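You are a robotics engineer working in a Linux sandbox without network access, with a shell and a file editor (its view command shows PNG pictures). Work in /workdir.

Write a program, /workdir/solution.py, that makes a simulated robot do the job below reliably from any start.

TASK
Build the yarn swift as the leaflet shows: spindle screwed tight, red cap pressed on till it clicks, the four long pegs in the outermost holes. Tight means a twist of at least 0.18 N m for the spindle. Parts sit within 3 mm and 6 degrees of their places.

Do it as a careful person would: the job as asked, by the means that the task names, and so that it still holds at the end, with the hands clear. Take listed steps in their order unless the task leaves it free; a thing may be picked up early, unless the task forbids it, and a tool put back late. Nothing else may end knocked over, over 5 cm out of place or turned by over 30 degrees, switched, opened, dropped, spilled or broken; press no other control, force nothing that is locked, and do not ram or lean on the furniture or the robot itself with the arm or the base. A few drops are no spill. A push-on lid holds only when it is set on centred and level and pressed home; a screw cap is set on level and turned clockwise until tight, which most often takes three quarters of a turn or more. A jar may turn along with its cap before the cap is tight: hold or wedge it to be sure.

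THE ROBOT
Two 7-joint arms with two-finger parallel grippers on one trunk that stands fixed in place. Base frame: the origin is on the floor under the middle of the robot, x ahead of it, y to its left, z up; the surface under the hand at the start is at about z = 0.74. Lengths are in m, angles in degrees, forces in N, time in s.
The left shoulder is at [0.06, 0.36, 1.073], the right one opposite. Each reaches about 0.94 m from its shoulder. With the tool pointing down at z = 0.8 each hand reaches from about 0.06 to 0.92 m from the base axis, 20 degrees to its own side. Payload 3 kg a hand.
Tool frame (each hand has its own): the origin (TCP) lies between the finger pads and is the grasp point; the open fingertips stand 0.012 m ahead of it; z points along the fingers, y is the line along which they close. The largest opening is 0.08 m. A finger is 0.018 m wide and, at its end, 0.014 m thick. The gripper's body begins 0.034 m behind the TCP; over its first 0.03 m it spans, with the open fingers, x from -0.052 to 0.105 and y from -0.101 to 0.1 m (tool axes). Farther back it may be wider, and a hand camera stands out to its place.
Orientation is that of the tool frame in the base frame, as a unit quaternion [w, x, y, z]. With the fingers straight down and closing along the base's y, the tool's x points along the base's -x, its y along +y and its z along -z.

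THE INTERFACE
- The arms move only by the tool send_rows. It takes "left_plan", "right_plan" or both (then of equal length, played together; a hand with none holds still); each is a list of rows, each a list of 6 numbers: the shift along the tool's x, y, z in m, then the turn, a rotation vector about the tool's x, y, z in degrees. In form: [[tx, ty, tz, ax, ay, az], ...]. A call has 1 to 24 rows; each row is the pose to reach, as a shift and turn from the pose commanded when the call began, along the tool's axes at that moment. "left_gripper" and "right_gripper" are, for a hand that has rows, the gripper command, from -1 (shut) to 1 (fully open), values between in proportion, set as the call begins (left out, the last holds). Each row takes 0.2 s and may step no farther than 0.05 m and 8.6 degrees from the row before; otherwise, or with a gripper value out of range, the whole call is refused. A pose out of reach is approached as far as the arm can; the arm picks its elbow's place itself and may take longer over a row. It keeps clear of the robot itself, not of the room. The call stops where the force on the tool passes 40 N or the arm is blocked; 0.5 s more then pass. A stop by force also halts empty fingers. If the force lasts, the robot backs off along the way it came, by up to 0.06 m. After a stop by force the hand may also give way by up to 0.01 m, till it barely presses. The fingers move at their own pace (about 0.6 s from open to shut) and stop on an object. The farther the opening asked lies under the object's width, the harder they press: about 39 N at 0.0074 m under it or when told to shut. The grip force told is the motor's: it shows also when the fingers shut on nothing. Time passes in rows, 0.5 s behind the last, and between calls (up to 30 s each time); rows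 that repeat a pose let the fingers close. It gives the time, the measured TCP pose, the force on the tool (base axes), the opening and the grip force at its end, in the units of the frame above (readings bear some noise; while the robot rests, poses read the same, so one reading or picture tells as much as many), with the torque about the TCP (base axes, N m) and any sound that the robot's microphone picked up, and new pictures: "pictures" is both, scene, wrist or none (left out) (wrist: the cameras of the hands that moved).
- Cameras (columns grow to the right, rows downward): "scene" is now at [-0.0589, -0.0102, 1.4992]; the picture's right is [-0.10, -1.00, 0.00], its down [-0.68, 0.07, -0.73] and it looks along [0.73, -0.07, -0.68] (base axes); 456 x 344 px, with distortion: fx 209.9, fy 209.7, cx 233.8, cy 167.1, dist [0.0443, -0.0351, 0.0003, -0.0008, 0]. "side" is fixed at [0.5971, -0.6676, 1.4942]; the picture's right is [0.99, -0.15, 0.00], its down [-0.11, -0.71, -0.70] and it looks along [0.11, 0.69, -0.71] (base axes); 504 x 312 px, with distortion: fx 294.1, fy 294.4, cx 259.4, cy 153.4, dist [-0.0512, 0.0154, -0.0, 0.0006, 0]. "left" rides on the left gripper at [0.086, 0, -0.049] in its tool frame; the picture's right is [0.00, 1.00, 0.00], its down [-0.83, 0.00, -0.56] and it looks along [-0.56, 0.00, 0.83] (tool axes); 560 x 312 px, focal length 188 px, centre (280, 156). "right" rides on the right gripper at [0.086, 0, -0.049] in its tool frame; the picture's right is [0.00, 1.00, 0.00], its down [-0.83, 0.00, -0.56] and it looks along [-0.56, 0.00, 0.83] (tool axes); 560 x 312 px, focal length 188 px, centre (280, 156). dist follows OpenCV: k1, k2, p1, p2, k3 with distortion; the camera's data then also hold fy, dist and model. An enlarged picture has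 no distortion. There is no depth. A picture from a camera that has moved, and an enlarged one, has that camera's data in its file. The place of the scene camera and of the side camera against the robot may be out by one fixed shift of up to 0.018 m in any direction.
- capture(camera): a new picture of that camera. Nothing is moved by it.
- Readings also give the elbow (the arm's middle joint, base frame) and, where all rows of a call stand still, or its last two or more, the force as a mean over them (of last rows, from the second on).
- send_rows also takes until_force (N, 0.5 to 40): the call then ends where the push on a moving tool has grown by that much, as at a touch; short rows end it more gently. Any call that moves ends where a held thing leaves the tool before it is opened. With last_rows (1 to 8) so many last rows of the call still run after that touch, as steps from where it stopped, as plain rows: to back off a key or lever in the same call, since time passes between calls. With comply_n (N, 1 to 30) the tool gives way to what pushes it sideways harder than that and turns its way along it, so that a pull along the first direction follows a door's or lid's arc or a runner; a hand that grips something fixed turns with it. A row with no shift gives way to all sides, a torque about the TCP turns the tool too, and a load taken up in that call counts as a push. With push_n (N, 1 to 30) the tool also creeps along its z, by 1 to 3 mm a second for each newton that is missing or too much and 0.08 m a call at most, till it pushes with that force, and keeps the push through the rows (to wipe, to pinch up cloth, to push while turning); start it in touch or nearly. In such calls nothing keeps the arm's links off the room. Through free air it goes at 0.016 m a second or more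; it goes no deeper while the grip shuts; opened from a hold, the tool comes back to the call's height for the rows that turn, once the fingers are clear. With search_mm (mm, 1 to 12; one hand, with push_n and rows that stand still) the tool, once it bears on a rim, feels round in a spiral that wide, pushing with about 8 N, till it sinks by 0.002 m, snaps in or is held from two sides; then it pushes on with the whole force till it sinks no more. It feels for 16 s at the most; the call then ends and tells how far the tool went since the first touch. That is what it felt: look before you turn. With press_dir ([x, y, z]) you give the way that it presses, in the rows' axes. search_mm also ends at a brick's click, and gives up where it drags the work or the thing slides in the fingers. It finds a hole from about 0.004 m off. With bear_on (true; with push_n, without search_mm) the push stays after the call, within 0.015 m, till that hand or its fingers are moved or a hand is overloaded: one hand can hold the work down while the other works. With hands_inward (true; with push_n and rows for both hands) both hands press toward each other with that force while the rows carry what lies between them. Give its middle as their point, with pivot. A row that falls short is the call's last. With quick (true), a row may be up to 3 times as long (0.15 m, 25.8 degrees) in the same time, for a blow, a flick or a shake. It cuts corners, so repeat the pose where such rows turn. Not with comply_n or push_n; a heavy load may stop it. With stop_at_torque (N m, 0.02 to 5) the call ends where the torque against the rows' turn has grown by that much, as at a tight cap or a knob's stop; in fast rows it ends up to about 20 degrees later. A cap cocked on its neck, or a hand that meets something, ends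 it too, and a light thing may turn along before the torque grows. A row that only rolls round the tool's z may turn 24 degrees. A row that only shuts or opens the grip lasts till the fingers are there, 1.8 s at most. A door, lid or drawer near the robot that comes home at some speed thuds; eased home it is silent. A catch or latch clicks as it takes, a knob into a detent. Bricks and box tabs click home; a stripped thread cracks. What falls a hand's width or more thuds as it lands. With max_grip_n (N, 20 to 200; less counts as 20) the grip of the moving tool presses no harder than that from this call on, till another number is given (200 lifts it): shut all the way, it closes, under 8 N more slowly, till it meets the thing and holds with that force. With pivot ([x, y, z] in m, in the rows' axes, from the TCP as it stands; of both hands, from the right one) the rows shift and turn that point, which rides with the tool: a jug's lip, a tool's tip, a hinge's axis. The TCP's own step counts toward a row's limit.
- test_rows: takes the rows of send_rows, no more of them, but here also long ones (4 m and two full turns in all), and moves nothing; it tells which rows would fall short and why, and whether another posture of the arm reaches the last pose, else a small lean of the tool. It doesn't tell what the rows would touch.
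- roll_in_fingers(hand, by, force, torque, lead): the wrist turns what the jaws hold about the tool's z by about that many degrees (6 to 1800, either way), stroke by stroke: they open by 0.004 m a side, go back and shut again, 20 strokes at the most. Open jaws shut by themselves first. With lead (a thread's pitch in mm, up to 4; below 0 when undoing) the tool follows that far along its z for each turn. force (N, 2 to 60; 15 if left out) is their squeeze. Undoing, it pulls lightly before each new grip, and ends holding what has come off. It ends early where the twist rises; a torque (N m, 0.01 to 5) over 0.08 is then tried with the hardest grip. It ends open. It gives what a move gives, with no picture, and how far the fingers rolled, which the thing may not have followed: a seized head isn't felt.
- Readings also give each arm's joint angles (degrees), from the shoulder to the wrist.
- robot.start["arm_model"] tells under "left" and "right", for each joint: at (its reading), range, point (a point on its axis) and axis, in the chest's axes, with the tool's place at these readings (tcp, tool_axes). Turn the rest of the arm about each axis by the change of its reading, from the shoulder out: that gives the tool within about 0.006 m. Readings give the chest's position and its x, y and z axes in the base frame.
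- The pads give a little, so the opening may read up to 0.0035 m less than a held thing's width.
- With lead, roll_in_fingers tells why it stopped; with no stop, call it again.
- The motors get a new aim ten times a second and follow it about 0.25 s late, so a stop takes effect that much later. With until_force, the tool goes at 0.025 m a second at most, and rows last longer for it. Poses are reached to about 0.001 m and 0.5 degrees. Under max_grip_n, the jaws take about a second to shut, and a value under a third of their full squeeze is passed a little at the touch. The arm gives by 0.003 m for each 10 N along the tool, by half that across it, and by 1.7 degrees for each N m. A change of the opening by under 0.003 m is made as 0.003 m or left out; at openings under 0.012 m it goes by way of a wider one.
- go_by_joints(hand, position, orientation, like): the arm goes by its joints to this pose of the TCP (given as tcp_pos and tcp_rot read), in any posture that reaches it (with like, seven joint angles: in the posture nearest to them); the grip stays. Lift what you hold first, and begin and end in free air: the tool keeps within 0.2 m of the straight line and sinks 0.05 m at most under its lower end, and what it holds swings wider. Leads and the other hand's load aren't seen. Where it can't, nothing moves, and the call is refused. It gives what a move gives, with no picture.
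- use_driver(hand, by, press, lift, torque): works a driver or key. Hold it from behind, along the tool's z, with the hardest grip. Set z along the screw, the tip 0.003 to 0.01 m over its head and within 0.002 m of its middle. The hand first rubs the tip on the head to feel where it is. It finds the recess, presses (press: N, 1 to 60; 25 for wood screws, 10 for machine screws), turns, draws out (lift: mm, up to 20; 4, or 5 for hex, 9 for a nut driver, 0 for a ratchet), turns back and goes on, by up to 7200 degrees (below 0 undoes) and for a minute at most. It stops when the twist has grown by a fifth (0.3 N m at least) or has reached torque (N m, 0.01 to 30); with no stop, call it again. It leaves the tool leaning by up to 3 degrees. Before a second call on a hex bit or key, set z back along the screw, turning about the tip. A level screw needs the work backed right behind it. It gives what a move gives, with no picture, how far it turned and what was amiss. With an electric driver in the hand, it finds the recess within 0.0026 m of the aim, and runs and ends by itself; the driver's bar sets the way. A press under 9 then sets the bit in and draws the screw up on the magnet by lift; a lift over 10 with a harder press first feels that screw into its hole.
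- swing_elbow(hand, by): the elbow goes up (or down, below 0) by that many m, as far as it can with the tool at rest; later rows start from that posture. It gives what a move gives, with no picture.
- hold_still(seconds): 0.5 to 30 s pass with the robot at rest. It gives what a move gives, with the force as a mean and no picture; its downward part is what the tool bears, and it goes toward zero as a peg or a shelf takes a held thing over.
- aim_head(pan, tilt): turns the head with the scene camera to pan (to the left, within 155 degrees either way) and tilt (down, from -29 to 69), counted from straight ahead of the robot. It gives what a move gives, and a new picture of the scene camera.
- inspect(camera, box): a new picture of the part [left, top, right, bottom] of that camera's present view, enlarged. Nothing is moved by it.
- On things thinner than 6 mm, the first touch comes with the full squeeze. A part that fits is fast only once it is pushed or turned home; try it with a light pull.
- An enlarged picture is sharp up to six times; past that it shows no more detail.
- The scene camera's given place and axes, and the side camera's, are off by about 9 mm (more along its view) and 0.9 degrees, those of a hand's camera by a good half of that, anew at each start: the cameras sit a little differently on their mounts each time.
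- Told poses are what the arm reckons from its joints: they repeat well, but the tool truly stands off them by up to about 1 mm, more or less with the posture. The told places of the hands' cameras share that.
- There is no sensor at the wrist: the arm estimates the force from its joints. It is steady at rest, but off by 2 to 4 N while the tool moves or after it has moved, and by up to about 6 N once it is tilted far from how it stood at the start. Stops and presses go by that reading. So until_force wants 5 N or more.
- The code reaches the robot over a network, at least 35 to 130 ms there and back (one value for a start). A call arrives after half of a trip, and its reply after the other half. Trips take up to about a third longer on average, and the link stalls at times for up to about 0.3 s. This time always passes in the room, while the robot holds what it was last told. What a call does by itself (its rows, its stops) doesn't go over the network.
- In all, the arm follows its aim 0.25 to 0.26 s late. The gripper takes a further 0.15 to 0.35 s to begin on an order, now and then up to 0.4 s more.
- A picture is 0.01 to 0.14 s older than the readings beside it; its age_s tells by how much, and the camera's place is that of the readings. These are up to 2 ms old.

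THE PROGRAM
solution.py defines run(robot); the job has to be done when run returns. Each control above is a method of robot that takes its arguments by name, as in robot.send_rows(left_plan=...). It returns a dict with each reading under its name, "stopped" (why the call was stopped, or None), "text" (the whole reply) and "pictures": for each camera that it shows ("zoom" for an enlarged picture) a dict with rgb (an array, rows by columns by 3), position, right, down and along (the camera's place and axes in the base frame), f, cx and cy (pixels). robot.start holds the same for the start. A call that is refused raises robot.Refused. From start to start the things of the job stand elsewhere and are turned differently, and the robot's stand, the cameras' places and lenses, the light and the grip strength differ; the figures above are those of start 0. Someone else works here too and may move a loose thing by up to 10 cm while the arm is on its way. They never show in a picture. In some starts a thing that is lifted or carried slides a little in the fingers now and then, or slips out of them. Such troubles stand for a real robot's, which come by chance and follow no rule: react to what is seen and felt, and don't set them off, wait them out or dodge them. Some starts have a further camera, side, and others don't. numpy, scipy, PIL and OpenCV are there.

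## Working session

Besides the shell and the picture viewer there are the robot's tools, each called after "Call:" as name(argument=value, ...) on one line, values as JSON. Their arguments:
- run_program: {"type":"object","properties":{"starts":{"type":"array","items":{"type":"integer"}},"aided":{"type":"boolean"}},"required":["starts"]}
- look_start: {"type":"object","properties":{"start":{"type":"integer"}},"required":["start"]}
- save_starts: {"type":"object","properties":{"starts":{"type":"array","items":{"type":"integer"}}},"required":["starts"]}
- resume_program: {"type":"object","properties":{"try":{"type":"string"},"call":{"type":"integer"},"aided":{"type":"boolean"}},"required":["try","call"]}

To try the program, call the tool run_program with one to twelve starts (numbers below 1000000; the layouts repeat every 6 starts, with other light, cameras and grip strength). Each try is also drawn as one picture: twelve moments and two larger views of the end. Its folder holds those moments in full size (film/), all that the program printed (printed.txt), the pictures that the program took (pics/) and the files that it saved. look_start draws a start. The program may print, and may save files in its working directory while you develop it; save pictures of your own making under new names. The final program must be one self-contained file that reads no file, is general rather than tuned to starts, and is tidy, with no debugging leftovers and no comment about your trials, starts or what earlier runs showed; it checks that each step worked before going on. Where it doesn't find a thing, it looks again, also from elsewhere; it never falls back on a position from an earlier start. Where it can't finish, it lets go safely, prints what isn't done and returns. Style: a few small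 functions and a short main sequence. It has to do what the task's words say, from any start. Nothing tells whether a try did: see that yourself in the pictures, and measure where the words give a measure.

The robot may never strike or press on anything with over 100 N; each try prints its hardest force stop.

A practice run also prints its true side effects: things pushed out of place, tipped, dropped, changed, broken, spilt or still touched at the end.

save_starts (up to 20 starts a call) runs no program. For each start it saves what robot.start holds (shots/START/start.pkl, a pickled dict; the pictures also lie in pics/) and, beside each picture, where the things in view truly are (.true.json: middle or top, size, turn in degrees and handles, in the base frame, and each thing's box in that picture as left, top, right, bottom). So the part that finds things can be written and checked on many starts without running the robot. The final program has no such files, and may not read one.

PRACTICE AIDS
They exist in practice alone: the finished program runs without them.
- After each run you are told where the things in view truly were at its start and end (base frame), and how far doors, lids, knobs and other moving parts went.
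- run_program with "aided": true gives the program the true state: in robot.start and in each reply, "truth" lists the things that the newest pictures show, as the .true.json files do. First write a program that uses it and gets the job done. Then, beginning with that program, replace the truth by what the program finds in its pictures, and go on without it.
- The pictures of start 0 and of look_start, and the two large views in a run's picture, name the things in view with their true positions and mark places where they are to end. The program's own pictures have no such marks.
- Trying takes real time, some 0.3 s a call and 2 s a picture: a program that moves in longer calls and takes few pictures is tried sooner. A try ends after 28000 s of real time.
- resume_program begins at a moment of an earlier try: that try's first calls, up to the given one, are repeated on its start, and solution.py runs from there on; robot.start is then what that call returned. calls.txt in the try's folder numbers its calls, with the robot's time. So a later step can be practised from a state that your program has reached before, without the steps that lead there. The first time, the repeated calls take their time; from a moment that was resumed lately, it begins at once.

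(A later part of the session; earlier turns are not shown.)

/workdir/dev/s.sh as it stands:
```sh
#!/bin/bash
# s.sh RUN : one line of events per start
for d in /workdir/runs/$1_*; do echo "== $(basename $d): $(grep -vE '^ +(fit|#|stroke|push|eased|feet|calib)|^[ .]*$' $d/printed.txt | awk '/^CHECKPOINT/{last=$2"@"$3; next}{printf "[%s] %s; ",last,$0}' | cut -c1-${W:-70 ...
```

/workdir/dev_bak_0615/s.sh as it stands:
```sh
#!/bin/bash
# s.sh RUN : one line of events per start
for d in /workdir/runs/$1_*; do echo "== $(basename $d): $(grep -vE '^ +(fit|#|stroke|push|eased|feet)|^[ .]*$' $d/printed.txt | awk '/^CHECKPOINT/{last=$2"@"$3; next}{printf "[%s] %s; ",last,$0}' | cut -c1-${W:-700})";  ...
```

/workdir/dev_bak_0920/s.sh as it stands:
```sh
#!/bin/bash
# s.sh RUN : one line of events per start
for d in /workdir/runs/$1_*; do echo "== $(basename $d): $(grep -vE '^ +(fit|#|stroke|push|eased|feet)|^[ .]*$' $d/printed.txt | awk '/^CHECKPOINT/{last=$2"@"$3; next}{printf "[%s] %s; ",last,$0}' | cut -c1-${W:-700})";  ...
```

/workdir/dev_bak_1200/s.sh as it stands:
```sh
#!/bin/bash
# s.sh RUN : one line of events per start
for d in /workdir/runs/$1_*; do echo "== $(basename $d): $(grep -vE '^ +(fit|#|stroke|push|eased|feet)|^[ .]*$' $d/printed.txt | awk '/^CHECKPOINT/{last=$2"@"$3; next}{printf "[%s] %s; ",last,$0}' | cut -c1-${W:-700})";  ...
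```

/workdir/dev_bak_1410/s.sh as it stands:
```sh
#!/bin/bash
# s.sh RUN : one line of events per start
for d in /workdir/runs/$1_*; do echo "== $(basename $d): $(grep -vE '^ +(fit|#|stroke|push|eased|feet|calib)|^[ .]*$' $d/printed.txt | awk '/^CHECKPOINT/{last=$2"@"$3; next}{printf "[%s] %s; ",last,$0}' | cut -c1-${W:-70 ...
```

Call:
run_program(starts=[20,21,22,23,24,25], aided=true)

```text
start 20: the program ran to its end; ended at 1531 s after 746 calls; force stops 0; side effects: swift arm dark is still touched; picture: runs/061_start20/film.png
truly, at the start (base frame, m): swift foot middle [0.833, -0.005, 0.75], turned -64.0 degrees; cross foot middle [0.805, 0.184, 0.75], turned 7.0 degrees; spacer ring middle [0.837, -0.251, 0.777], turned -79.0 degrees; bearing washer middle [0.849, -0.314, 0.774], turned -79.0 degrees; top washer middle [0.86, -0.368, 0.774], turned -79.0 degrees; dark swift arm middle [0.666, -0.098, 0.748], turned -86.0 degrees; pale swift arm middle [0.592, -0.12, 0.748], turned -92.0 degrees; skein peg middle [0.767, 0.305, 0.798], turned -56.0 degrees; skein peg middle [0.804, 0.33, 0.798], turned -56.0 degrees; skein peg middle [0.842, 0.355, 0.798], turned -56.0 degrees; skein peg middle [0.879, 0.38, 0.798], turned -56.0 degrees; yarn end peg middle [0.729, 0.28, 0.773], turned -56.0 degrees; spindle middle [0.771, -0.278, 0.786], turned -79.0 degrees; spindle cap middle [0.786, -0.357, 0.776], turned -79.0 degrees; peg holder middle [0.804, 0.33, 0.75], turned -56.0 degrees
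truly, at the end (base frame, m): swift foot middle [0.725, 0.016, 0.75], turned -129.0 degrees; cross foot middle [0.725, 0.016, 0.75], turned -39.0 degrees; spacer ring middle [0.724, 0.016, 0.781], turned -77.0 degrees; bearing washer middle [0.725, 0.017, 0.788], turned -72.0 degrees; top washer middle [0.86, -0.368, 0.774], turned -79.0 degrees; dark swift arm middle [0.771, -0.004, 0.911], turned 98.0 degrees; pale swift arm middle [0.574, -0.439, 0.748], turned -90.0 degrees; skein peg middle [0.767, 0.305, 0.798], turned -56.0 degrees; skein peg middle [0.804, 0.33, 0.798], turned -56.0 degrees; skein peg middle [0.842, 0.355, 0.798], turned -56.0 degrees; skein peg middle [0.879, 0.38, 0.798], turned -56.0 degrees; yarn end peg middle [0.729, 0.28, 0.773], turned -56.0 degrees; spindle middle [0.725, 0.016, 0.782], turned -136.0 degrees; spindle cap middle [0.786, -0.357, 0.776], turned -79.0 degrees; peg holder middle [0.804, 0.33, 0.75], turned -56.0 degrees; leaflet middle [1.114, 0.026, 0.873], turned -83.0 degrees
1 0.7587 0.7382 yaw -0.42 lean 0.07) true [0.813, -0.311] bot 0.740 yaw -79.0 tilt 0 ['0.42']
  fit 141 parts board q=0.08 (0.8490 -0.3358 0.7397 yaw 10.65 lean 0.15) true [0.813, -0.311] bot 0.740 yaw -79.0 tilt 0 ['0.08']
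  fit 142 parts board q=0.04 (0.8428 0.7712 0.7418 yaw 80.05 lean 0.11) true [0.813, -0.311] bot 0.740 yaw -79.0 tilt 0 ['0.04']
  fit 143 parts board q=0.57 (0.6415 0.7904 0.7367 yaw 89.74 lean 0.20) true [0.813, -0.311] bot 0.740 yaw -79.0 tilt 0 ['0.57']
  fit 144 pale arm q=0.62 (0.5739 -0.4404 0.7400 yaw 90.03 lean 1.52) true [0.574, -0.439] bot 0.740 yaw -90.0 tilt 0 ['0.62']
  fit 145 pale arm q=0.62 (0.5739 -0.4404 0.7399 yaw 90.03 lean 1.69) true [0.574, -0.439] bot 0.740 yaw -90.0 tilt 0 ['0.62']
  fit 146 peg holder q=0.85 (0.8036 0.3297 0.7403 yaw 33.27 lean 0.13) true [0.804, 0.33] bot 0.740 yaw -56.0 tilt 0 ['0.85']
  fit 147 peg holder q=0.87 (0.8037 0.3298 0.7400 yaw 33.27 lean 0.17) true [0.804, 0.33] bot 0.740 yaw -56.0 tilt 0 ['0.87']
  fit 148 cross foot q=0.96 (0.7236 0.0169 0.7394 yaw -39.26 lean 2.21) true [0.725, 0.016] bot 0.740 yaw -39.0 tilt 0 find
dark arm: the right hand was stopped on its way
CHECKPOINT trouble745 745
FAILED dark
                                                                                                                                                                                                                                                                                                                                                                                                                                                                                                                                                                                                                                                                                                                                                                                                                                                                                                                                                                                                                                                                                                                                                                                                                                                                                                                                                    .

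start 21: the program ran to its end; ended at 1352 s after 799 calls; force stops 0; side effects: none; picture: runs/061_start21/film.png
truly, at the start (base frame, m): swift foot middle [0.815, 0.003, 0.75], turned -55.0 degrees; cross foot middle [0.802, 0.193, 0.75], turned 9.0 degrees; spacer ring middle [0.862, -0.242, 0.777], turned -100.0 degrees; bearing washer middle [0.851, -0.306, 0.774], turned -100.0 degrees; top washer middle [0.841, -0.36, 0.774], turned -100.0 degrees; dark swift arm middle [0.681, -0.11, 0.748], turned -89.0 degrees; pale swift arm middle [0.621, -0.006, 0.748], turned -90.0 degrees; skein peg middle [0.642, 0.313, 0.798], turned -100.0 degrees; skein peg middle [0.686, 0.305, 0.798], turned -100.0 degrees; skein peg middle [0.73, 0.297, 0.798], turned -100.0 degrees; skein peg middle [0.775, 0.289, 0.798], turned -100.0 degrees; yarn end peg middle [0.597, 0.321, 0.773], turned -100.0 degrees; spindle middle [0.79, -0.245, 0.786], turned -100.0 degrees; spindle cap middle [0.777, -0.324, 0.776], turned -100.0 degrees; peg holder middle [0.686, 0.305, 0.75], turned -100.0 degrees
truly, at the end (base frame, m): swift foot middle [0.668, -0.012, 0.75], turned -110.0 degrees; cross foot middle [0.668, -0.012, 0.75], turned -20.0 degrees; spacer ring middle [0.667, -0.012, 0.781], turned -89.0 degrees; bearing washer middle [0.667, -0.012, 0.788], turned -3.0 degrees; top washer middle [0.667, -0.012, 0.809], turned 83.0 degrees; dark swift arm middle [0.667, -0.012, 0.799], turned 116.0 degrees; pale swift arm middle [0.667, -0.012, 0.799], turned -153.0 degrees; skein peg middle [0.761, -0.2, 0.845], turned -166.0 degrees; skein peg middle [0.48, -0.108, 0.845], turned 110.0 degrees; skein peg middle [0.575, 0.176, 0.845], turned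 19.0 degrees; skein peg middle [0.855, 0.084, 0.845], turned -70.0 degrees; yarn end peg middle [0.734, 0.022, 0.82], turned -78.0 degrees; spindle middle [0.668, -0.012, 0.782], turned -131.0 degrees; spindle cap middle [0.668, -0.012, 0.825], turned -100.0 degrees; peg holder middle [0.686, 0.305, 0.75], turned -100.0 degrees; parts board middle [0.818, -0.292, 0.758], turned -100.0 degrees
n end peg q=0.74 (0.5972 0.3211 0.7458 yaw -10.28 lean 0.38) true [0.597, 0.321] bot 0.746 yaw -100.0 tilt 0
  fit 94 held yarn end peg q=0.79 (0.6646 0.0359 0.8363 yaw 79.48 lean 1.54) true [0.665, 0.036] bot 0.836 yaw -11.0 tilt 0
  fit 95 held yarn end peg q=0.91 (0.6646 0.0360 0.8364 yaw 79.48 lean 1.74) true [0.665, 0.036] bot 0.836 yaw -11.0 tilt 0 wide
  fit 96 held yarn end peg q=0.77 (0.6650 0.0362 0.8162 yaw 79.98 lean 0.62) true [0.665, 0.036] bot 0.816 yaw -11.0 tilt 2
  fit 97 held yarn end peg q=0.90 (0.6650 0.0360 0.8160 yaw 79.98 lean 0.67) true [0.665, 0.036] bot 0.816 yaw -11.0 tilt 2 wide
  fit 98 hole in the pale arm q=0.93 (0.6673 0.0634 0.7906 yaw 89.92 lean 0.15) 
   push 19:0 17:1 15:2 12:2 12:6 11:7 10:10 8:10 6:11 3:10 0:9 -1:13 -0:16
  fit 99 yarn end peg q=0.72 (0.6655 0.0628 0.7921 yaw 79.99 lean 2.87) true [0.666, 0.062] bot 0.793 yaw -14.0 tilt 2
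CHECKPOINT blue 787
CHECKPOINT cap2 787
  fit 100 dark arm q=0.95 (0.6672 -0.0111 0.7902 yaw 2.13 lean 0.14) true [0.668, -0.012] bot 0.791 yaw -178.0 tilt 0
  fit 101 dark arm q=0.95 (0.6675 -0.0115 0.7905 yaw -63.23 lean 0.07) true [0.667, -0.012] bot 0.791 yaw 116.0 tilt 0
CHECKPOINT finish 798
ALL DONE
                                                                                                                                                                                                                                                                                                                                                                                                                                                                                                                                                                                                                                                                                                                                                                                                                                                                                                                                                                                                                                                                                                                                                                                                                                                                                                                                                    .

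start 22: the program ran to its end; ended at 1479 s after 906 calls; force stops 0; side effects: none; picture: runs/061_start22/film.png
truly, at the start (base frame, m): swift foot middle [0.823, -0.053, 0.75], turned -99.0 degrees; cross foot middle [0.89, 0.205, 0.75], turned 1.0 degrees; spacer ring middle [0.846, -0.272, 0.777], turned -96.0 degrees; bearing washer middle [0.84, -0.336, 0.774], turned -96.0 degrees; top washer middle [0.834, -0.391, 0.774], turned -96.0 degrees; dark swift arm middle [0.68, -0.06, 0.748], turned -90.0 degrees; pale swift arm middle [0.622, -0.028, 0.748], turned -93.0 degrees; skein peg middle [0.66, 0.312, 0.798], turned -91.0 degrees; skein peg middle [0.705, 0.311, 0.798], turned -91.0 degrees; skein peg middle [0.75, 0.31, 0.798], turned -91.0 degrees; skein peg middle [0.795, 0.309, 0.798], turned -91.0 degrees; yarn end peg middle [0.615, 0.312, 0.773], turned -91.0 degrees; spindle middle [0.775, -0.279, 0.786], turned -96.0 degrees; spindle cap middle [0.767, -0.359, 0.776], turned -96.0 degrees; peg holder middle [0.705, 0.311, 0.75], turned -91.0 degrees
truly, at the end (base frame, m): swift foot middle [0.678, -0.023, 0.75], turned -91.0 degrees; cross foot middle [0.678, -0.023, 0.75], turned -2.0 degrees; spacer ring middle [0.678, -0.023, 0.781], turned -90.0 degrees; bearing washer middle [0.678, -0.023, 0.788], turned 5.0 degrees; top washer middle [0.678, -0.023, 0.809], turned 83.0 degrees; dark swift arm middle [0.678, -0.023, 0.799], turned 134.0 degrees; pale swift arm middle [0.678, -0.023, 0.799], turned 44.0 degrees; skein peg middle [0.823, -0.175, 0.845], turned -135.0 degrees; skein peg middle [0.526, -0.17, 0.845], turned 135.0 degrees; skein peg middle [0.533, 0.128, 0.845], turned 45.0 degrees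; skein peg middle [0.828, 0.122, 0.845], turned -44.0 degrees; yarn end peg middle [0.731, 0.028, 0.82], turned -46.0 degrees; spindle middle [0.678, -0.023, 0.782], turned -107.0 degrees; spindle cap middle [0.678, -0.023, 0.825], turned -101.0 degrees; peg holder middle [0.705, 0.311, 0.75], turned -91.0 degrees; parts board middle [0.806, -0.323, 0.758], turned -96.0 degrees
 108 skein peg 2 q=0.83 (0.6773 -0.2317 0.7931 yaw -89.23 lean 0.95) true [0.677, -0.233] bot 0.793 yaw -179.0 tilt 1
  fit 109 yarn end peg q=0.75 (0.6155 0.3129 0.7459 yaw -1.11 lean 0.48) true [0.615, 0.313] bot 0.746 yaw -91.0 tilt 0
  fit 110 held yarn end peg q=0.75 (0.6764 0.0257 0.8377 yaw 89.96 lean 1.48) true [0.676, 0.026] bot 0.837 yaw 0.0 tilt 0
  fit 111 held yarn end peg q=0.87 (0.6762 0.0256 0.8377 yaw 89.96 lean 1.65) true [0.676, 0.026] bot 0.837 yaw 0.0 tilt 0 wide
  fit 112 held yarn end peg q=0.84 (0.6756 0.0257 0.8172 yaw 89.96 lean 0.45) true [0.676, 0.025] bot 0.817 yaw 0.0 tilt 2
  fit 113 hole in the pale arm q=0.93 (0.6776 0.0519 0.7911 yaw -90.48 lean 0.03) 
   push 19:0 17:-1 14:0 13:3 12:7 11:9 10:12 8:14 6:12 4:14 2:12 -0:13 -0:17
  fit 114 yarn end peg q=0.65 (0.6755 0.0494 0.7940 yaw 90.00 lean 1.04) true [0.676, 0.051] bot 0.793 yaw 2.0 tilt 3
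CHECKPOINT blue 894
CHECKPOINT cap2 894
  fit 115 dark arm q=0.95 (0.6779 -0.0240 0.7908 yaw 1.34 lean 0.07) true [0.678, -0.023] bot 0.791 yaw -178.0 tilt 0
  fit 116 dark arm q=0.90 (0.6778 -0.0242 0.7911 yaw -46.56 lean 0.03) true [0.678, -0.023] bot 0.791 yaw 134.0 tilt 0
CHECKPOINT finish 905
ALL DONE
                                                                                                                                                                                                                                                                                                                                                                                                                                                                                                                                                                                                                                                                                                                                                                                                                                                                                                                                                                                                                                                                                                                                                                                                                                                                                                                                                    .

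start 23: the program ran to its end; ended at 1889 s after 1098 calls; force stops 0; side effects: none; picture: runs/061_start23/film.png
truly, at the start (base frame, m): swift foot middle [0.769, -0.048, 0.75], turned -91.0 degrees; cross foot middle [0.85, 0.182, 0.75], turned 1.0 degrees; spacer ring middle [0.822, -0.296, 0.777], turned -60.0 degrees; bearing washer middle [0.855, -0.352, 0.774], turned -60.0 degrees; top washer middle [0.883, -0.399, 0.774], turned -60.0 degrees; dark swift arm middle [0.664, -0.003, 0.748], turned -89.0 degrees; pale swift arm middle [0.601, -0.059, 0.748], turned -88.0 degrees; skein peg middle [0.766, 0.336, 0.798], turned -102.0 degrees; skein peg middle [0.81, 0.326, 0.798], turned -102.0 degrees; skein peg middle [0.854, 0.317, 0.798], turned -102.0 degrees; skein peg middle [0.898, 0.307, 0.798], turned -102.0 degrees; yarn end peg middle [0.722, 0.345, 0.773], turned -102.0 degrees; spindle middle [0.769, -0.344, 0.786], turned -60.0 degrees; spindle cap middle [0.809, -0.413, 0.776], turned -60.0 degrees; peg holder middle [0.81, 0.326, 0.75], turned -102.0 degrees
truly, at the end (base frame, m): swift foot middle [0.675, -0.024, 0.75], turned -113.0 degrees; cross foot middle [0.675, -0.024, 0.75], turned -22.0 degrees; spacer ring middle [0.674, -0.024, 0.781], turned -68.0 degrees; bearing washer middle [0.675, -0.024, 0.788], turned -137.0 degrees; top washer middle [0.675, -0.024, 0.809], turned 6.0 degrees; dark swift arm middle [0.674, -0.024, 0.799], turned -67.0 degrees; pale swift arm middle [0.674, -0.024, 0.799], turned 24.0 degrees; skein peg middle [0.593, 0.17, 0.845], turned 13.0 degrees; skein peg middle [0.482, -0.108, 0.845], turned 103.0 degrees; skein peg middle [0.756, -0.217, 0.845], turned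 -169.0 degrees; skein peg middle [0.867, 0.06, 0.845], turned -80.0 degrees; yarn end peg middle [0.742, 0.006, 0.82], turned -78.0 degrees; spindle middle [0.675, -0.024, 0.782], turned -82.0 degrees; spindle cap middle [0.675, -0.024, 0.825], turned -61.0 degrees; parts board middle [0.819, -0.361, 0.758], turned -60.0 degrees; peg holder middle [0.81, 0.327, 0.75], turned -102.0 degrees
0.6717 0.1852 0.7926 yaw 80.00 lean 0.25) true [0.672, 0.186] bot 0.793 yaw -12.0 tilt 0
CHECKPOINT pegs 1023
  fit 156 skein peg 2 q=0.86 (0.6776 -0.2339 0.7932 yaw -98.39 lean 0.66) true [0.678, -0.234] bot 0.793 yaw 171.0 tilt 0
  fit 157 yarn end peg q=0.70 (0.7222 0.3460 0.7457 yaw -14.35 lean 0.28) true [0.722, 0.346] bot 0.746 yaw -102.0 tilt 0
  fit 158 held yarn end peg q=0.73 (0.6759 0.0245 0.8371 yaw 80.13 lean 1.96) true [0.676, 0.025] bot 0.837 yaw -9.0 tilt 0
  fit 159 held yarn end peg q=0.80 (0.6760 0.0231 0.8162 yaw 80.29 lean 0.22) true [0.676, 0.023] bot 0.816 yaw -9.0 tilt 1
  fit 160 hole in the pale arm q=0.93 (0.6741 0.0508 0.7909 yaw -89.43 lean 0.01) 
   push 19:0 17:-2 15:-2 13:-3 12:2 12:4 11:8 10:11 7:10 5:12 2:10 0:12 -0:14 -1:18
  fit 161 yarn end peg q=0.70 (0.6721 0.0473 0.7932 yaw 80.00 lean 0.95) true [0.673, 0.05] bot 0.793 yaw -9.0 tilt 3
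CHECKPOINT blue 1086
CHECKPOINT cap2 1086
  fit 162 dark arm q=0.95 (0.6750 -0.0240 0.7906 yaw -177.55 lean 0.01) true [0.675, -0.025] bot 0.791 yaw 2.0 tilt 0
  fit 163 dark arm q=0.93 (0.6748 -0.0236 0.7904 yaw 113.13 lean 0.07) true [0.674, -0.024] bot 0.791 yaw -67.0 tilt 0
CHECKPOINT finish 1097
ALL DONE
                                                                                                                                                                                                                                                                                                                                                                                                                                                                                                                                                                                                                                                                                                                                                                                                                                                                                                                                                                                                                                                                                                                                                                                                                                                                                                                                                    .

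start 24: the program ran to its end; ended at 1352 s after 827 calls; force stops 0; side effects: none; picture: runs/061_start24/film.png
truly, at the start (base frame, m): swift foot middle [0.806, -0.067, 0.75], turned -117.0 degrees; cross foot middle [0.804, 0.177, 0.75], turned 2.0 degrees; spacer ring middle [0.867, -0.288, 0.777], turned -92.0 degrees; bearing washer middle [0.865, -0.353, 0.774], turned -92.0 degrees; top washer middle [0.864, -0.408, 0.774], turned -92.0 degrees; dark swift arm middle [0.678, -0.097, 0.748], turned -90.0 degrees; pale swift arm middle [0.594, -0.103, 0.748], turned -88.0 degrees; skein peg middle [0.757, 0.283, 0.798], turned -87.0 degrees; skein peg middle [0.802, 0.285, 0.798], turned -87.0 degrees; skein peg middle [0.847, 0.287, 0.798], turned -87.0 degrees; skein peg middle [0.892, 0.289, 0.798], turned -87.0 degrees; yarn end peg middle [0.712, 0.281, 0.773], turned -87.0 degrees; spindle middle [0.796, -0.301, 0.786], turned -92.0 degrees; spindle cap middle [0.794, -0.381, 0.776], turned -92.0 degrees; peg holder middle [0.802, 0.285, 0.75], turned -87.0 degrees
truly, at the end (base frame, m): swift foot middle [0.682, -0.02, 0.75], turned -105.0 degrees; cross foot middle [0.682, -0.02, 0.75], turned -15.0 degrees; spacer ring middle [0.682, -0.02, 0.781], turned -82.0 degrees; bearing washer middle [0.682, -0.02, 0.788], turned -19.0 degrees; top washer middle [0.682, -0.02, 0.809], turned 93.0 degrees; dark swift arm middle [0.682, -0.02, 0.799], turned 119.0 degrees; pale swift arm middle [0.682, -0.02, 0.799], turned -150.0 degrees; skein peg middle [0.785, -0.203, 0.845], turned -138.0 degrees; skein peg middle [0.5, -0.125, 0.845], turned 131.0 degrees; skein peg middle [0.58, 0.161, 0.845], turned 43.0 degrees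; skein peg middle [0.863, 0.085, 0.845], turned -46.0 degrees; yarn end peg middle [0.746, 0.017, 0.82], turned -62.0 degrees; spindle middle [0.682, -0.02, 0.782], turned -110.0 degrees; spindle cap middle [0.682, -0.02, 0.825], turned -93.0 degrees; parts board middle [0.83, -0.342, 0.758], turned -92.0 degrees; peg holder middle [0.802, 0.285, 0.75], turned -87.0 degrees
97 skein peg 4 q=0.69 (0.6820 0.1898 0.7923 yaw 100.00 lean 0.61) true [0.683, 0.19] bot 0.793 yaw 14.0 tilt 1
CHECKPOINT pegs 754
  fit 98 skein peg 2 q=0.82 (0.6816 -0.2299 0.7933 yaw -78.98 lean 0.25) true [0.682, -0.23] bot 0.793 yaw -170.0 tilt 0
  fit 99 yarn end peg q=0.60 (0.7118 0.2809 0.7458 yaw 2.57 lean 1.02) true [0.712, 0.281] bot 0.746 yaw -87.0 tilt 0
  fit 100 held yarn end peg q=0.70 (0.6829 0.0289 0.8370 yaw 90.06 lean 0.16) true [0.683, 0.029] bot 0.837 yaw 0.0 tilt 1
  fit 101 held yarn end peg q=0.78 (0.6823 0.0276 0.8169 yaw 90.06 lean 0.66) true [0.683, 0.028] bot 0.817 yaw 0.0 tilt 1
  fit 102 hole in the pale arm q=0.93 (0.6820 0.0548 0.7908 yaw 89.67 lean 0.11) 
   push 19:0 16:-1 14:-2 12:1 12:4 11:9 10:11 8:13 6:12 4:14 2:13 0:12 -1:17
  fit 103 yarn end peg q=0.71 (0.6792 0.0547 0.7921 yaw 89.99 lean 3.28) true [0.68, 0.054] bot 0.793 yaw 0.0 tilt 3
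CHECKPOINT blue 815
CHECKPOINT cap2 815
  fit 104 dark arm q=0.96 (0.6828 -0.0195 0.7906 yaw 2.11 lean 0.19) true [0.682, -0.02] bot 0.791 yaw -178.0 tilt 0
  fit 105 dark arm q=0.92 (0.6823 -0.0199 0.7905 yaw -60.32 lean 0.08) true [0.682, -0.02] bot 0.791 yaw 119.0 tilt 0
CHECKPOINT finish 826
ALL DONE
                                                                                                                                                                                                                                                                                                                                                                                                                                                                                                                                                                                                                                                                                                                                                                                                                                                                                                                                                                                                                                                                                                                                                                                                                                                                                                                                                    .

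start 25: the program ran to its end; ended at 1412 s after 842 calls; force stops 0; side effects: none; picture: runs/061_start25/film.png
truly, at the start (base frame, m): swift foot middle [0.769, -0.037, 0.75], turned -95.0 degrees; cross foot middle [0.809, 0.166, 0.75], turned -3.0 degrees; spacer ring middle [0.865, -0.287, 0.777], turned -89.0 degrees; bearing washer middle [0.866, -0.352, 0.774], turned -89.0 degrees; top washer middle [0.867, -0.407, 0.774], turned -89.0 degrees; dark swift arm middle [0.681, -0.121, 0.748], turned -96.0 degrees; pale swift arm middle [0.571, -0.049, 0.748], turned -89.0 degrees; skein peg middle [0.721, 0.277, 0.798], turned -61.0 degrees; skein peg middle [0.76, 0.299, 0.798], turned -61.0 degrees; skein peg middle [0.8, 0.321, 0.798], turned -61.0 degrees; skein peg middle [0.839, 0.343, 0.798], turned -61.0 degrees; yarn end peg middle [0.682, 0.255, 0.773], turned -61.0 degrees; spindle middle [0.795, -0.303, 0.786], turned -89.0 degrees; spindle cap middle [0.797, -0.383, 0.776], turned -89.0 degrees; parts board middle [0.831, -0.342, 0.758], turned -89.0 degrees; peg holder middle [0.76, 0.299, 0.75], turned -61.0 degrees
truly, at the end (base frame, m): swift foot middle [0.685, -0.021, 0.75], turned -105.0 degrees; cross foot middle [0.685, -0.021, 0.75], turned -15.0 degrees; spacer ring middle [0.684, -0.02, 0.781], turned -82.0 degrees; bearing washer middle [0.684, -0.02, 0.788], turned 2.0 degrees; top washer middle [0.685, -0.02, 0.809], turned 93.0 degrees; dark swift arm middle [0.685, -0.02, 0.799], turned 121.0 degrees; pale swift arm middle [0.685, -0.02, 0.799], turned -149.0 degrees; skein peg middle [0.792, -0.201, 0.845], turned -112.0 degrees; skein peg middle [0.505, -0.13, 0.845], turned 151.0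 degrees; skein peg middle [0.578, 0.16, 0.845], turned 62.0 degrees; skein peg middle [0.864, 0.088, 0.845], turned -25.0 degrees; yarn end peg middle [0.749, 0.019, 0.82], turned -1.0 degrees; spindle middle [0.685, -0.021, 0.782], turned -108.0 degrees; spindle cap middle [0.685, -0.021, 0.825], turned -93.0 degrees; peg holder middle [0.76, 0.299, 0.75], turned -61.0 degrees; parts board middle [0.831, -0.342, 0.758], turned -89.0 degrees
it 111 skein peg 2 q=0.75 (0.6847 -0.2317 0.7927 yaw -58.43 lean 1.14) true [0.684, -0.232] bot 0.793 yaw -150.0 tilt 2
  fit 112 yarn end peg q=0.66 (0.6816 0.2548 0.7457 yaw 29.16 lean 0.32) true [0.682, 0.255] bot 0.746 yaw -61.0 tilt 0
  fit 113 held yarn end peg q=0.76 (0.6864 0.0269 0.8377 yaw 149.79 lean 1.56) true [0.687, 0.027] bot 0.838 yaw 58.0 tilt 0
  fit 114 held yarn end peg q=0.74 (0.6864 0.0261 0.8164 yaw 150.27 lean 0.12) true [0.686, 0.026] bot 0.816 yaw 58.0 tilt 1
  fit 115 held yarn end peg q=0.86 (0.6864 0.0260 0.8164 yaw 150.26 lean 0.10) true [0.686, 0.026] bot 0.816 yaw 58.0 tilt 1 wide
  fit 116 hole in the pale arm q=0.93 (0.6858 0.0543 0.7909 yaw 88.84 lean 0.04) 
   push 19:0 16:1 15:2 12:5 11:7 10:9 7:9 4:10 2:8 -0:10 -0:13 -0:16
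  fit 117 yarn end peg q=0.73 (0.6844 0.0541 0.7923 yaw 150.01 lean 2.19) true [0.685, 0.054] bot 0.793 yaw 57.0 tilt 2
CHECKPOINT blue 830
CHECKPOINT cap2 830
  fit 118 dark arm q=0.95 (0.6847 -0.0205 0.7905 yaw 0.69 lean 0.13) true [0.685, -0.021] bot 0.791 yaw -180.0 tilt 0
  fit 119 dark arm q=0.90 (0.6853 -0.0201 0.7905 yaw -59.04 lean 0.02) true [0.685, -0.02] bot 0.791 yaw 121.0 tilt 0
CHECKPOINT finish 841
ALL DONE
                                                                                                                                                                                                                                                                                                                                                                                                                                                                                                                                                                                                                                                                                                                                                                                                                                                                                                                                                                                                                                                                                                                                                                                                                                                                                                                                                    .
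```

```bash
cd /workdir; W=2000 dev/s.sh 061; grep -h " cap [0-9]" runs/061*/printed.txt
```

```text
== 061_start20: [foot@65] cross foot: the cross foot does not go into the lap; [spindle@156] spindle tight: the cross foot is not seen where it should be; [trouble244@244] spindle tight: the cross foot is not seen where it should be; [trouble271@271] spindle tight: the cross foot is not seen where it should be; [trouble301@301] spindle tight: the cross foot is not seen where it should be; [bearing@463] dark arm: the right hand was stopped on its way; [trouble475@475] dark arm: the right hand was stopped on its way; [trouble500@500] dark arm: the right hand was stopped on its way; [trouble559@559] dark arm: the right hand was stopped on its way; [trouble586@586] dark arm: the dark arm slipped out of the fingers; [trouble641@641] dark arm: the right hand was stopped on its way; [trouble669@669] dark arm: the right hand was stopped on its way; [trouble721@721] dark arm: the right hand was stopped on its way; [trouble745@745] FAILED dark; 
== 061_start21: [washer@431]    cap 0 -1.1 [-3.9 -4.6  8.6]; [finish@798] ALL DONE; 
== 061_start22: [dark@356] pale arm: the pale arm does not go down; [washer@519]    cap 0 -0.5 [-4.9 -3.1 11.9]; [finish@905] ALL DONE; 
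== 061_start23: [pale@421] top washer: the pale arm is not seen where it should be; [trouble436@436] top washer: the pale arm is not seen where it should be; [trouble461@461] top washer: the top washer lies where no hand can grip it; [trouble545@545] top washer: the top washer lies where no hand can grip it; [trouble604@604] top washer: the top washer lies where no hand can grip it; [washer@716]    cap 0 -1.0 [-2.8 -3.1 11.7]; [finish@1097] ALL DONE; 
== 061_start24: [washer@442]    cap 0 -1.1 [-0.8 -1.5 10.1]; [finish@826] ALL DONE; 
== 061_start25: [p2@47] swift foot: the swift foot is not seen in the fingers; [washer@464]    cap 0 -0.8 [-2.7 -2.8  9.1]; [finish@841] ALL DONE; 
   cap 0 -1.1 [-3.9 -4.6  8.6]
CHECKPOINT cap 450
   cap 0 -0.5 [-4.9 -3.1 11.9]
CHECKPOINT cap 539
   cap 0 -1.0 [-2.8 -3.1 11.7]
CHECKPOINT cap 736
   cap 0 -1.1 [-0.8 -1.5 10.1]
CHECKPOINT cap 464
   cap 0 -0.8 [-2.7 -2.8  9.1]
CHECKPOINT cap 483
```

```bash
cd /workdir; grep -n "" runs/061_start20/printed.txt | sed -n '/CHECKPOINT spindle/,$p' | cut -c1-220 | grep -vE "fit [0-9]+ (parts board|peg holder|pale arm)" | head -75
```

```text
47:CHECKPOINT spindle 156
48:   stroke 1.2 [ 0.6864 -0.0097  0.8002]
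49:   stroke 1.4 [ 0.6871 -0.0108  0.8009]
50:   stroke 1.5 [ 0.6867 -0.0089  0.801 ]
51:   stroke 1.3 [ 0.6872 -0.0104  0.8005]
52:   stroke 1.5 [ 0.6862 -0.0096  0.8008]
53:   stroke 1.2 [ 0.6872 -0.0117  0.8007]
54:   stroke 1.5 [ 0.6866 -0.0108  0.8007]
55:   stroke 1.2 [ 0.6871 -0.0106  0.801 ]
56:   stroke 12.8 [ 0.6874 -0.0098  0.7884]
57:  fit 36 cross foot q=0.19 (0.6905 0.0005 0.7398 yaw -1.04 lean 0.06) true [0.699, 0.0] bot 0.740 yaw -1.0 tilt 0
58:spindle tight: the cross foot is not seen where it should be
59:CHECKPOINT trouble244 244
61:  fit 38 dark arm q=0.97 (0.6389 -0.4398 0.7402 yaw 90.32 lean 0.09) true [0.639, -0.439] bot 0.740 yaw -90.0 tilt 0 ['0.97']
64:  fit 41 cross foot q=0.85 (0.6986 0.0004 0.7397 yaw -1.23 lean 0.17) true [0.699, 0.0] bot 0.740 yaw -1.0 tilt 0 find
65:  fit 42 cross foot q=0.93 (0.6988 -0.0003 0.7397 yaw -1.11 lean 0.08) true [0.699, 0.0] bot 0.740 yaw -1.0 tilt 0
66:   stroke 13.4 [ 0.7021 -0.0016  0.7882]
67:  fit 43 cross foot q=0.11 (0.7036 0.0086 0.7398 yaw -0.48 lean 0.08) true [0.713, 0.013] bot 0.740 yaw -3.0 tilt 0
68:spindle tight: the cross foot is not seen where it should be
69:CHECKPOINT trouble271 271
71:  fit 45 dark arm q=0.96 (0.6387 -0.4399 0.7403 yaw 90.31 lean 0.19) true [0.639, -0.439] bot 0.740 yaw -90.0 tilt 0 ['0.96']
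75:  fit 49 cross foot q=0.85 (0.7131 0.0127 0.7397 yaw -2.99 lean 0.19) true [0.713, 0.013] bot 0.740 yaw -3.0 tilt 0 find
76:  fit 50 cross foot q=0.96 (0.7128 0.0125 0.7398 yaw -2.97 lean 0.23) true [0.713, 0.013] bot 0.740 yaw -3.0 tilt 0
77:   stroke 13.4 [0.7153 0.0145 0.7883]
78:  fit 51 cross foot q=0.06 (0.7213 0.0064 0.7398 yaw -13.48 lean 0.23) true [0.727, 0.026] bot 0.740 yaw -17.0 tilt 0
79:spindle tight: the cross foot is not seen where it should be
80:CHECKPOINT trouble301 301
82:  fit 53 dark arm q=0.99 (0.6388 -0.4395 0.7399 yaw 90.29 lean 0.03) true [0.639, -0.439] bot 0.740 yaw -90.0 tilt 0 ['0.99']
87:  fit 58 cross foot q=0.85 (0.7257 0.0262 0.7395 yaw -17.51 lean 0.46) true [0.727, 0.026] bot 0.740 yaw -17.0 tilt 0 find
88:  fit 59 cross foot q=0.97 (0.7265 0.0257 0.7389 yaw -17.62 lean 0.31) true [0.727, 0.026] bot 0.740 yaw -17.0 tilt 0
89:   stroke 14.2 [0.7292 0.028  0.7877]
90:  fit 60 cross foot q=0.45 (0.7215 0.0150 0.7391 yaw -25.20 lean 0.27) true [0.722, 0.014] bot 0.740 yaw -24.0 tilt 0
91:spindle tight: the cross foot is not seen where it should be
92:CHECKPOINT trouble331 331
94:  fit 62 dark arm q=0.97 (0.6389 -0.4397 0.7401 yaw 90.24 lean 0.07) true [0.639, -0.439] bot 0.740 yaw -90.0 tilt 0 ['0.97']
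98:  fit 66 cross foot q=0.93 (0.7209 0.0136 0.7389 yaw -23.82 lean 0.37) true [0.722, 0.014] bot 0.740 yaw -24.0 tilt 0 find
99:  fit 67 cross foot q=0.97 (0.7219 0.0136 0.7390 yaw -23.87 lean 0.25) true [0.722, 0.014] bot 0.740 yaw -24.0 tilt 0
100:   stroke 13.9 [0.7245 0.016  0.7879]
101:  fit 68 cross foot q=0.95 (0.7224 0.0164 0.7393 yaw -29.36 lean 0.23) true [0.724, 0.016] bot 0.740 yaw -29.0 tilt 0
102:  fit 69 cross foot q=0.93 (0.7228 0.0159 0.7397 yaw -39.07 lean 0.22) true [0.723, 0.016] bot 0.740 yaw -39.0 tilt 0
103:   feet turned 9.7 sunk 2.3 twist 0.51
104:  fit 70 spindle q=0.65 (0.7230 0.0157 0.7426 yaw -0.00 lean 0.26) true [0.723, 0.016] bot 0.742 yaw -136.0 tilt 0
105:CHECKPOINT tight 371
106:  fit 71 spacer ring q=0.86 (0.8374 -0.2506 0.7716 yaw -82.03 lean 0.12) true [0.837, -0.251] bot 0.772 yaw -79.0 tilt 0
107:  fit 72 held spacer ring q=0.84 (0.6968 0.0113 0.8513 yaw -80.06 lean 0.86) true [0.698, 0.012] bot 0.852 yaw -77.0 tilt 0
108:  fit 73 held spacer ring q=0.81 (0.6962 0.0119 0.8315 yaw -80.10 lean 0.56) true [0.697, 0.012] bot 0.832 yaw -77.0 tilt 1
109:  fit 74 spindle q=0.73 (0.7238 0.0162 0.7423 yaw -0.00 lean 0.14) true [0.723, 0.016] bot 0.742 yaw -136.0 tilt 0
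110:   eased 0 47.9:0 47.2:1 46.5:-1 45.3:-1 44.3:-0 44.4:-0 43.3:-0 42.1:0 40.3:-0 38.0:0 36.7:1 34.4:0 32.6:-0 30.1:0 28.5:-0 26.7:0 24.7:0 22.3:-0 20.2:0 18.0:-0 16.0:0 14.6:0 12.3:-1 9.8:-1 8.5:-0 6.4:-0 4.0:0 2.5:-0
111:  fit 75 spacer ring q=0.77 (0.7238 0.0164 0.7751 yaw -80.00 lean 0.13) true [0.724, 0.017] bot 0.776 yaw -77.0 tilt 0
112:CHECKPOINT spacer 420
113:  fit 76 bearing washer q=0.93 (0.8495 -0.3147 0.7717 yaw -82.05 lean 0.10) true [0.849, -0.314] bot 0.772 yaw -79.0 tilt 0
114:  fit 77 held bearing washer q=0.88 (0.6990 0.0245 0.8517 yaw -80.00 lean 0.61) true [0.699, 0.024] bot 0.852 yaw -72.0 tilt 0
115:  fit 78 held bearing washer q=0.85 (0.6980 0.0244 0.8314 yaw -80.04 lean 0.29) true [0.698, 0.024] bot 0.831 yaw -72.0 tilt 1
116:  fit 79 spacer ring q=0.82 (0.7242 0.0165 0.7755 yaw -78.50 lean 0.12) true [0.724, 0.017] bot 0.776 yaw -77.0 tilt 0
117:   eased 0 38.5:0 36.2:-1 35.3:-2 34.4:-1 34.5:-1 33.5:-1 32.3:-1 30.2:-1 28.1:-1 26.2:-1 24.1:-1 22.2:-2 20.0:-0 18.2:-1 16.6:-1 14.2:-0 12.1:-1 10.2:-0 8.0:-0 6.5:-1 3.9:-0 2.5:-0 0.4:-1
118:  fit 80 bearing washer q=0.84 (0.7243 0.0168 0.7849 yaw -80.00 lean 0.11) true [0.725, 0.017] bot 0.786 yaw -72.0 tilt 0
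119:CHECKPOINT bearing 463
120:  fit 81 dark arm q=0.98 (0.6390 -0.4393 0.7398 yaw 90.31 lean 0.08) true [0.639, -0.439] bot 0.740 yaw -90.0 tilt 0
121:   #475 t=978 r p=[0.7697 0.0242 0.865 ] F=[ 0.6 -1.3 -2.7] T=[-0.01, 0.18, -0.19] op=0.0300 {} ['right hand out of reach, approached as far as the arm can: row 17 (row 17: the arm is stretched; short by 0.016 m and 
122:dark arm: the right hand was stopped on its way
123:CHECKPOINT trouble475 475
134:  fit 92 cross foot q=0.95 (0.7236 0.0168 0.7394 yaw -39.28 lean 0.85) true [0.725, 0.016] bot 0.740 yaw -39.0 tilt 0 find
135:dark arm: the right hand was stopped on its way
136:CHECKPOINT trouble500 500
137:  fit 93 held dark arm q=0.95 (0.6381 -0.4413 0.7752 yaw 90.45 lean 2.61) true [0.638, -0.441] bot 0.764 yaw -90.0 tilt 3
138:   eased 0 20.5:0 19.8:0 19.1:0 18.2:0 17.6:1 17.0:-0 15.7:1 14.7:1 14.2:0 13.5:1 13.1:0 12.1:0 11.1:1 10.2:1 9.5:1 8.9:0 7.2:0 5.6:0 2.7:-0 1.0:-0 -0.2:1
140:  fit 95 dark arm q=0.99 (0.6388 -0.4389 0.7399 yaw 90.47 lean 0.06) true [0.639, -0.439] bot 0.740 yaw -90.0 tilt 0 ['0.99']
145:  fit 100 cross foot q=0.96 (0.7236 0.0164 0.7393 yaw -39.20 lean 1.34) true [0.725, 0.016] bot 0.740 yaw -39.0 tilt 0 find
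146:  fit 101 dark arm q=0.98 (0.6389 -0.4387 0.7396 yaw 90.47 lean 0.03) true [0.639, -0.439] bot 0.740 yaw -90.0 tilt 0
147:dark arm: the right hand was stopped on its way
148:CHECKPOINT trouble559 559
161:  fit 114 cross foot q=0.96 (0.7236 0.0169 0.7393 yaw -39.20 lean 1.69) true [0.725, 0.016] bot 0.740 yaw -39.0 tilt 0 find
162:dark arm: the right hand was stopped on its way
163:CHECKPOINT trouble586 586
164:  fit 115 held dark arm q=0.30 (0.6395 -0.4441 0.7760 yaw 90.21 lean 2.02) true [0.639, -0.44] bot 0.751 yaw -89.0 tilt 5
```

```bash
cd /workdir; awk '$1>=234 && $1<=246' runs/061_start20/joints.txt; echo; awk '$1>=262 && $1<=272' runs/061_start20/joints.txt; sed -n '236,245p' runs/061_start20/calls.txt; grep -n "" runs/061_start20/printed.txt | sed -n '14,46p' | cut -c1-200
```

```text
234 r [2.5, 56.9, 35.1, 82.2, -37.4, 52.9, -165.4] [ 0.6854 -0.0106  0.8016] 34
235 r [2.5, 57.1, 35.1, 82.0, -37.3, 52.7, -165.6] [ 0.6861 -0.0098  0.8012] 34
236 r [19.5, 51.9, 12.1, 83.1, -13.1, 46.4, -42.8] [ 0.6862 -0.0099  0.7915] -101
237 r [39.0, 52.4, -12.4, 82.6, 13.6, 46.4, 77.8] [ 0.6874 -0.0098  0.7884] -236
238 r [39.0, 52.2, -12.3, 83.0, 13.7, 46.2, 77.9] [ 0.6869 -0.0099  0.7882] -236
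239 r [39.0, 52.2, -12.3, 83.0, 13.7, 46.2, 77.9] [ 0.6867 -0.01    0.7882] -236
240 r [39.0, 52.1, -12.3, 83.1, 13.6, 46.3, 77.8] [ 0.6864 -0.0105  0.7883] -236
241 r [39.1, 52.0, -12.4, 83.4, 13.7, 46.2, 78.2] [ 0.6851 -0.0113  0.7885] -236
242 r [29.8, 58.9, 4.1, 59.8, -15.3, 78.4, -31.1] [ 0.6861 -0.01    0.8341] -111
243 r [27.7, 42.5, -5.8, 97.8, -92.7, 0.0, -81.5] [ 0.6857 -0.0103  0.8422] 19
245 r [16.2, -18.5, -13.7, 155.8, -53.6, 6.6, -126.9] [ 0.5287 -0.28    1.0389] 0
246 l [-5.8, -19.7, 13.7, 159.8, -17.0, 1.7, -154.6] [0.529  0.2804 1.0404] -0

262 r [12.4, 56.0, 23.1, 77.1, -24.4, 52.1, -172.7] [0.699  0.0003 0.8017] 34
263 r [12.4, 55.9, 23.1, 77.3, -24.6, 51.5, -172.6] [0.6995 0.0006 0.8016] 34
264 r [29.1, 54.1, 0.4, 77.5, -0.9, 48.2, -49.7] [ 0.6999 -0.      0.791 ] -100
265 r [45.0, 57.3, -21.5, 76.3, 23.6, 50.7, 73.4] [ 0.7021 -0.0016  0.7882] -236
266 r [45.1, 57.0, -21.5, 76.7, 23.6, 50.6, 73.7] [ 0.7006 -0.0012  0.7885] -236
267 r [45.1, 57.1, -21.5, 76.7, 23.6, 50.7, 73.7] [ 0.7005 -0.0012  0.7885] -236
268 r [45.2, 57.0, -21.5, 76.9, 23.6, 50.5, 73.8] [ 0.6998 -0.0011  0.7884] -236
269 r [34.7, 64.7, -5.1, 49.5, -6.6, 82.1, -35.3] [ 0.7001 -0.0018  0.8323] -111
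270 r [37.0, 45.1, -16.6, 97.8, -71.6, -5.4, -96.9] [0.6975 0.0002 0.8425] 19
272 r [18.8, -9.4, -8.3, 146.1, -53.5, 9.4, -119.1] [ 0.5692 -0.2204  1.0386] -0
236 520.6 s send_rows
237 526.0 s send_rows
238 527.1 s send_rows
239 528.1 s send_rows
240 529.1 s send_rows
241 531.1 s send_rows
242 536.6 s send_rows
243 541.8 s send_rows
244 541.9 s inspect
245 546.5 s send_rows
14:CHECKPOINT p1 32
15:  fit 10 dark arm q=0.98 (0.6658 -0.0980 0.7398 yaw 94.50 lean 0.05) true [0.666, -0.098] bot 0.740 yaw -86.0 tilt 0
16:  fit 11 held dark arm q=0.92 (0.6389 -0.4406 0.7449 yaw 89.86 lean 0.27) true [0.639, -0.44] bot 0.744 yaw -90.0 tilt 0
17:  fit 12 dark arm q=0.98 (0.6390 -0.4396 0.7397 yaw 90.33 lean 0.11) true [0.639, -0.439] bot 0.740 yaw -90.0 tilt 0
18:CHECKPOINT p2 47
19:  fit 13 swift foot q=0.88 (0.8318 -0.0063 0.7390 yaw 115.67 lean 0.16) true [0.833, -0.005] bot 0.740 yaw -64.0 tilt 0
20:  fit 14 held swift foot q=0.81 (0.6739 -0.0302 0.7460 yaw 89.90 lean 0.08) true [0.675, -0.029] bot 0.746 yaw -90.0 tilt 0
21:  fit 15 swift foot q=0.89 (0.6740 -0.0300 0.7394 yaw 89.87 lean 0.25) true [0.675, -0.029] bot 0.740 yaw -90.0 tilt 0
22:CHECKPOINT foot 65
23:  fit 16 cross foot q=0.97 (0.8049 0.1827 0.7395 yaw 6.44 lean 0.03) true [0.805, 0.184] bot 0.740 yaw 7.0 tilt 0
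24:  fit 17 held cross foot q=0.94 (0.6731 0.0296 0.7890 yaw -0.45 lean 0.88) true [0.674, 0.031] bot 0.789 yaw 0.0 tilt 0
25:  fit 18 held cross foot q=0.92 (0.6738 0.0299 0.7705 yaw 0.09 lean 0.45) true [0.675, 0.031] bot 0.770 yaw 0.0 tilt 1
26:  fit 19 swift foot q=0.88 (0.6745 -0.0297 0.7396 yaw 90.20 lean 0.30) true [0.675, -0.029] bot 0.740 yaw -90.0 tilt 0
27:cross foot: the cross foot does not go into the lap
28:CHECKPOINT trouble87 87
29:  fit 20 parts board q=0.99 (0.8133 -0.3109 0.7395 yaw -79.15 lean 0.06) true [0.813, -0.311] bot 0.740 yaw -79.0 tilt 0 ['0.99']
30:  fit 21 dark arm q=0.99 (0.6391 -0.4395 0.7398 yaw 90.34 lean 0.13) true [0.639, -0.439] bot 0.740 yaw -90.0 tilt 0 ['0.99']
31:  fit 22 pale arm q=0.82 (0.5746 -0.4395 0.7399 yaw 90.03 lean 0.26) true [0.574, -0.439] bot 0.740 yaw -90.0 tilt 0 ['0.82']
32:  fit 23 pale arm q=0.78 (0.5746 -0.4395 0.7400 yaw 90.04 lean 0.07) true [0.574, -0.439] bot 0.740 yaw -90.0 tilt 0 ['0.78']
33:  fit 24 peg holder q=0.00 (0.7870 0.2881 0.7400 yaw 22.34 lean 0.00) true [0.804, 0.33] bot 0.740 yaw -56.0 tilt 0 ['0.00']
34:  fit 25 swift foot q=0.86 (0.6764 -0.0191 0.7392 yaw 90.30 lean 0.20) true [0.677, -0.019] bot 0.740 yaw -90.0 tilt 0 find
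35:  fit 26 held cross foot q=0.96 (0.6758 0.0410 0.7866 yaw 0.24 lean 0.31) true [0.677, 0.042] bot 0.787 yaw 1.0 tilt 0
36:  fit 27 held cross foot q=0.95 (0.6750 0.0407 0.7699 yaw 0.31 lean 0.28) true [0.676, 0.042] bot 0.770 yaw 1.0 tilt 1
37:  fit 28 swift foot q=0.88 (0.6751 -0.0204 0.7391 yaw 89.97 lean 0.15) true [0.677, -0.019] bot 0.740 yaw -90.0 tilt 0
38:  fit 29 cross foot q=0.97 (0.6842 -0.0116 0.7392 yaw -0.17 lean 0.20) true [0.685, -0.01] bot 0.740 yaw 0.0 tilt 0
39:CHECKPOINT cross 124
40:  fit 30 spindle q=0.69 (0.7710 -0.2784 0.7457 yaw -79.08 lean 0.04) true [0.771, -0.278] bot 0.746 yaw -79.0 tilt 0
41:  fit 31 held spindle q=0.63 (0.6572 -0.0147 0.7912 yaw -80.23 lean 0.63) true [0.657, -0.014] bot 0.791 yaw -80.0 tilt 0
42:  fit 32 held spindle q=0.88 (0.6561 -0.0151 0.7908 yaw -80.22 lean 1.50) true [0.657, -0.014] bot 0.791 yaw -80.0 tilt 0 wide
43:  fit 33 held spindle q=0.76 (0.6592 -0.0128 0.7706 yaw -79.65 lean 1.72) true [0.658, -0.013] bot 0.770 yaw -79.0 tilt 2
44:  fit 34 held spindle q=0.87 (0.6590 -0.0129 0.7705 yaw -79.64 lean 1.50) true [0.658, -0.013] bot 0.770 yaw -79.0 tilt 2 wide
45:  fit 35 cross foot q=0.60 (0.6853 -0.0105 0.7398 yaw 0.39 lean 0.04) true [0.685, -0.01] bot 0.740 yaw 0.0 tilt 0
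46:   eased 0 12.4:0 12.5:0 11.0:0 10.0:0 9.7:0 8.6:-0 7.6:0 7.5:0 6.5:-0 4.0:-0 1.7:-0 0.6:-0
```

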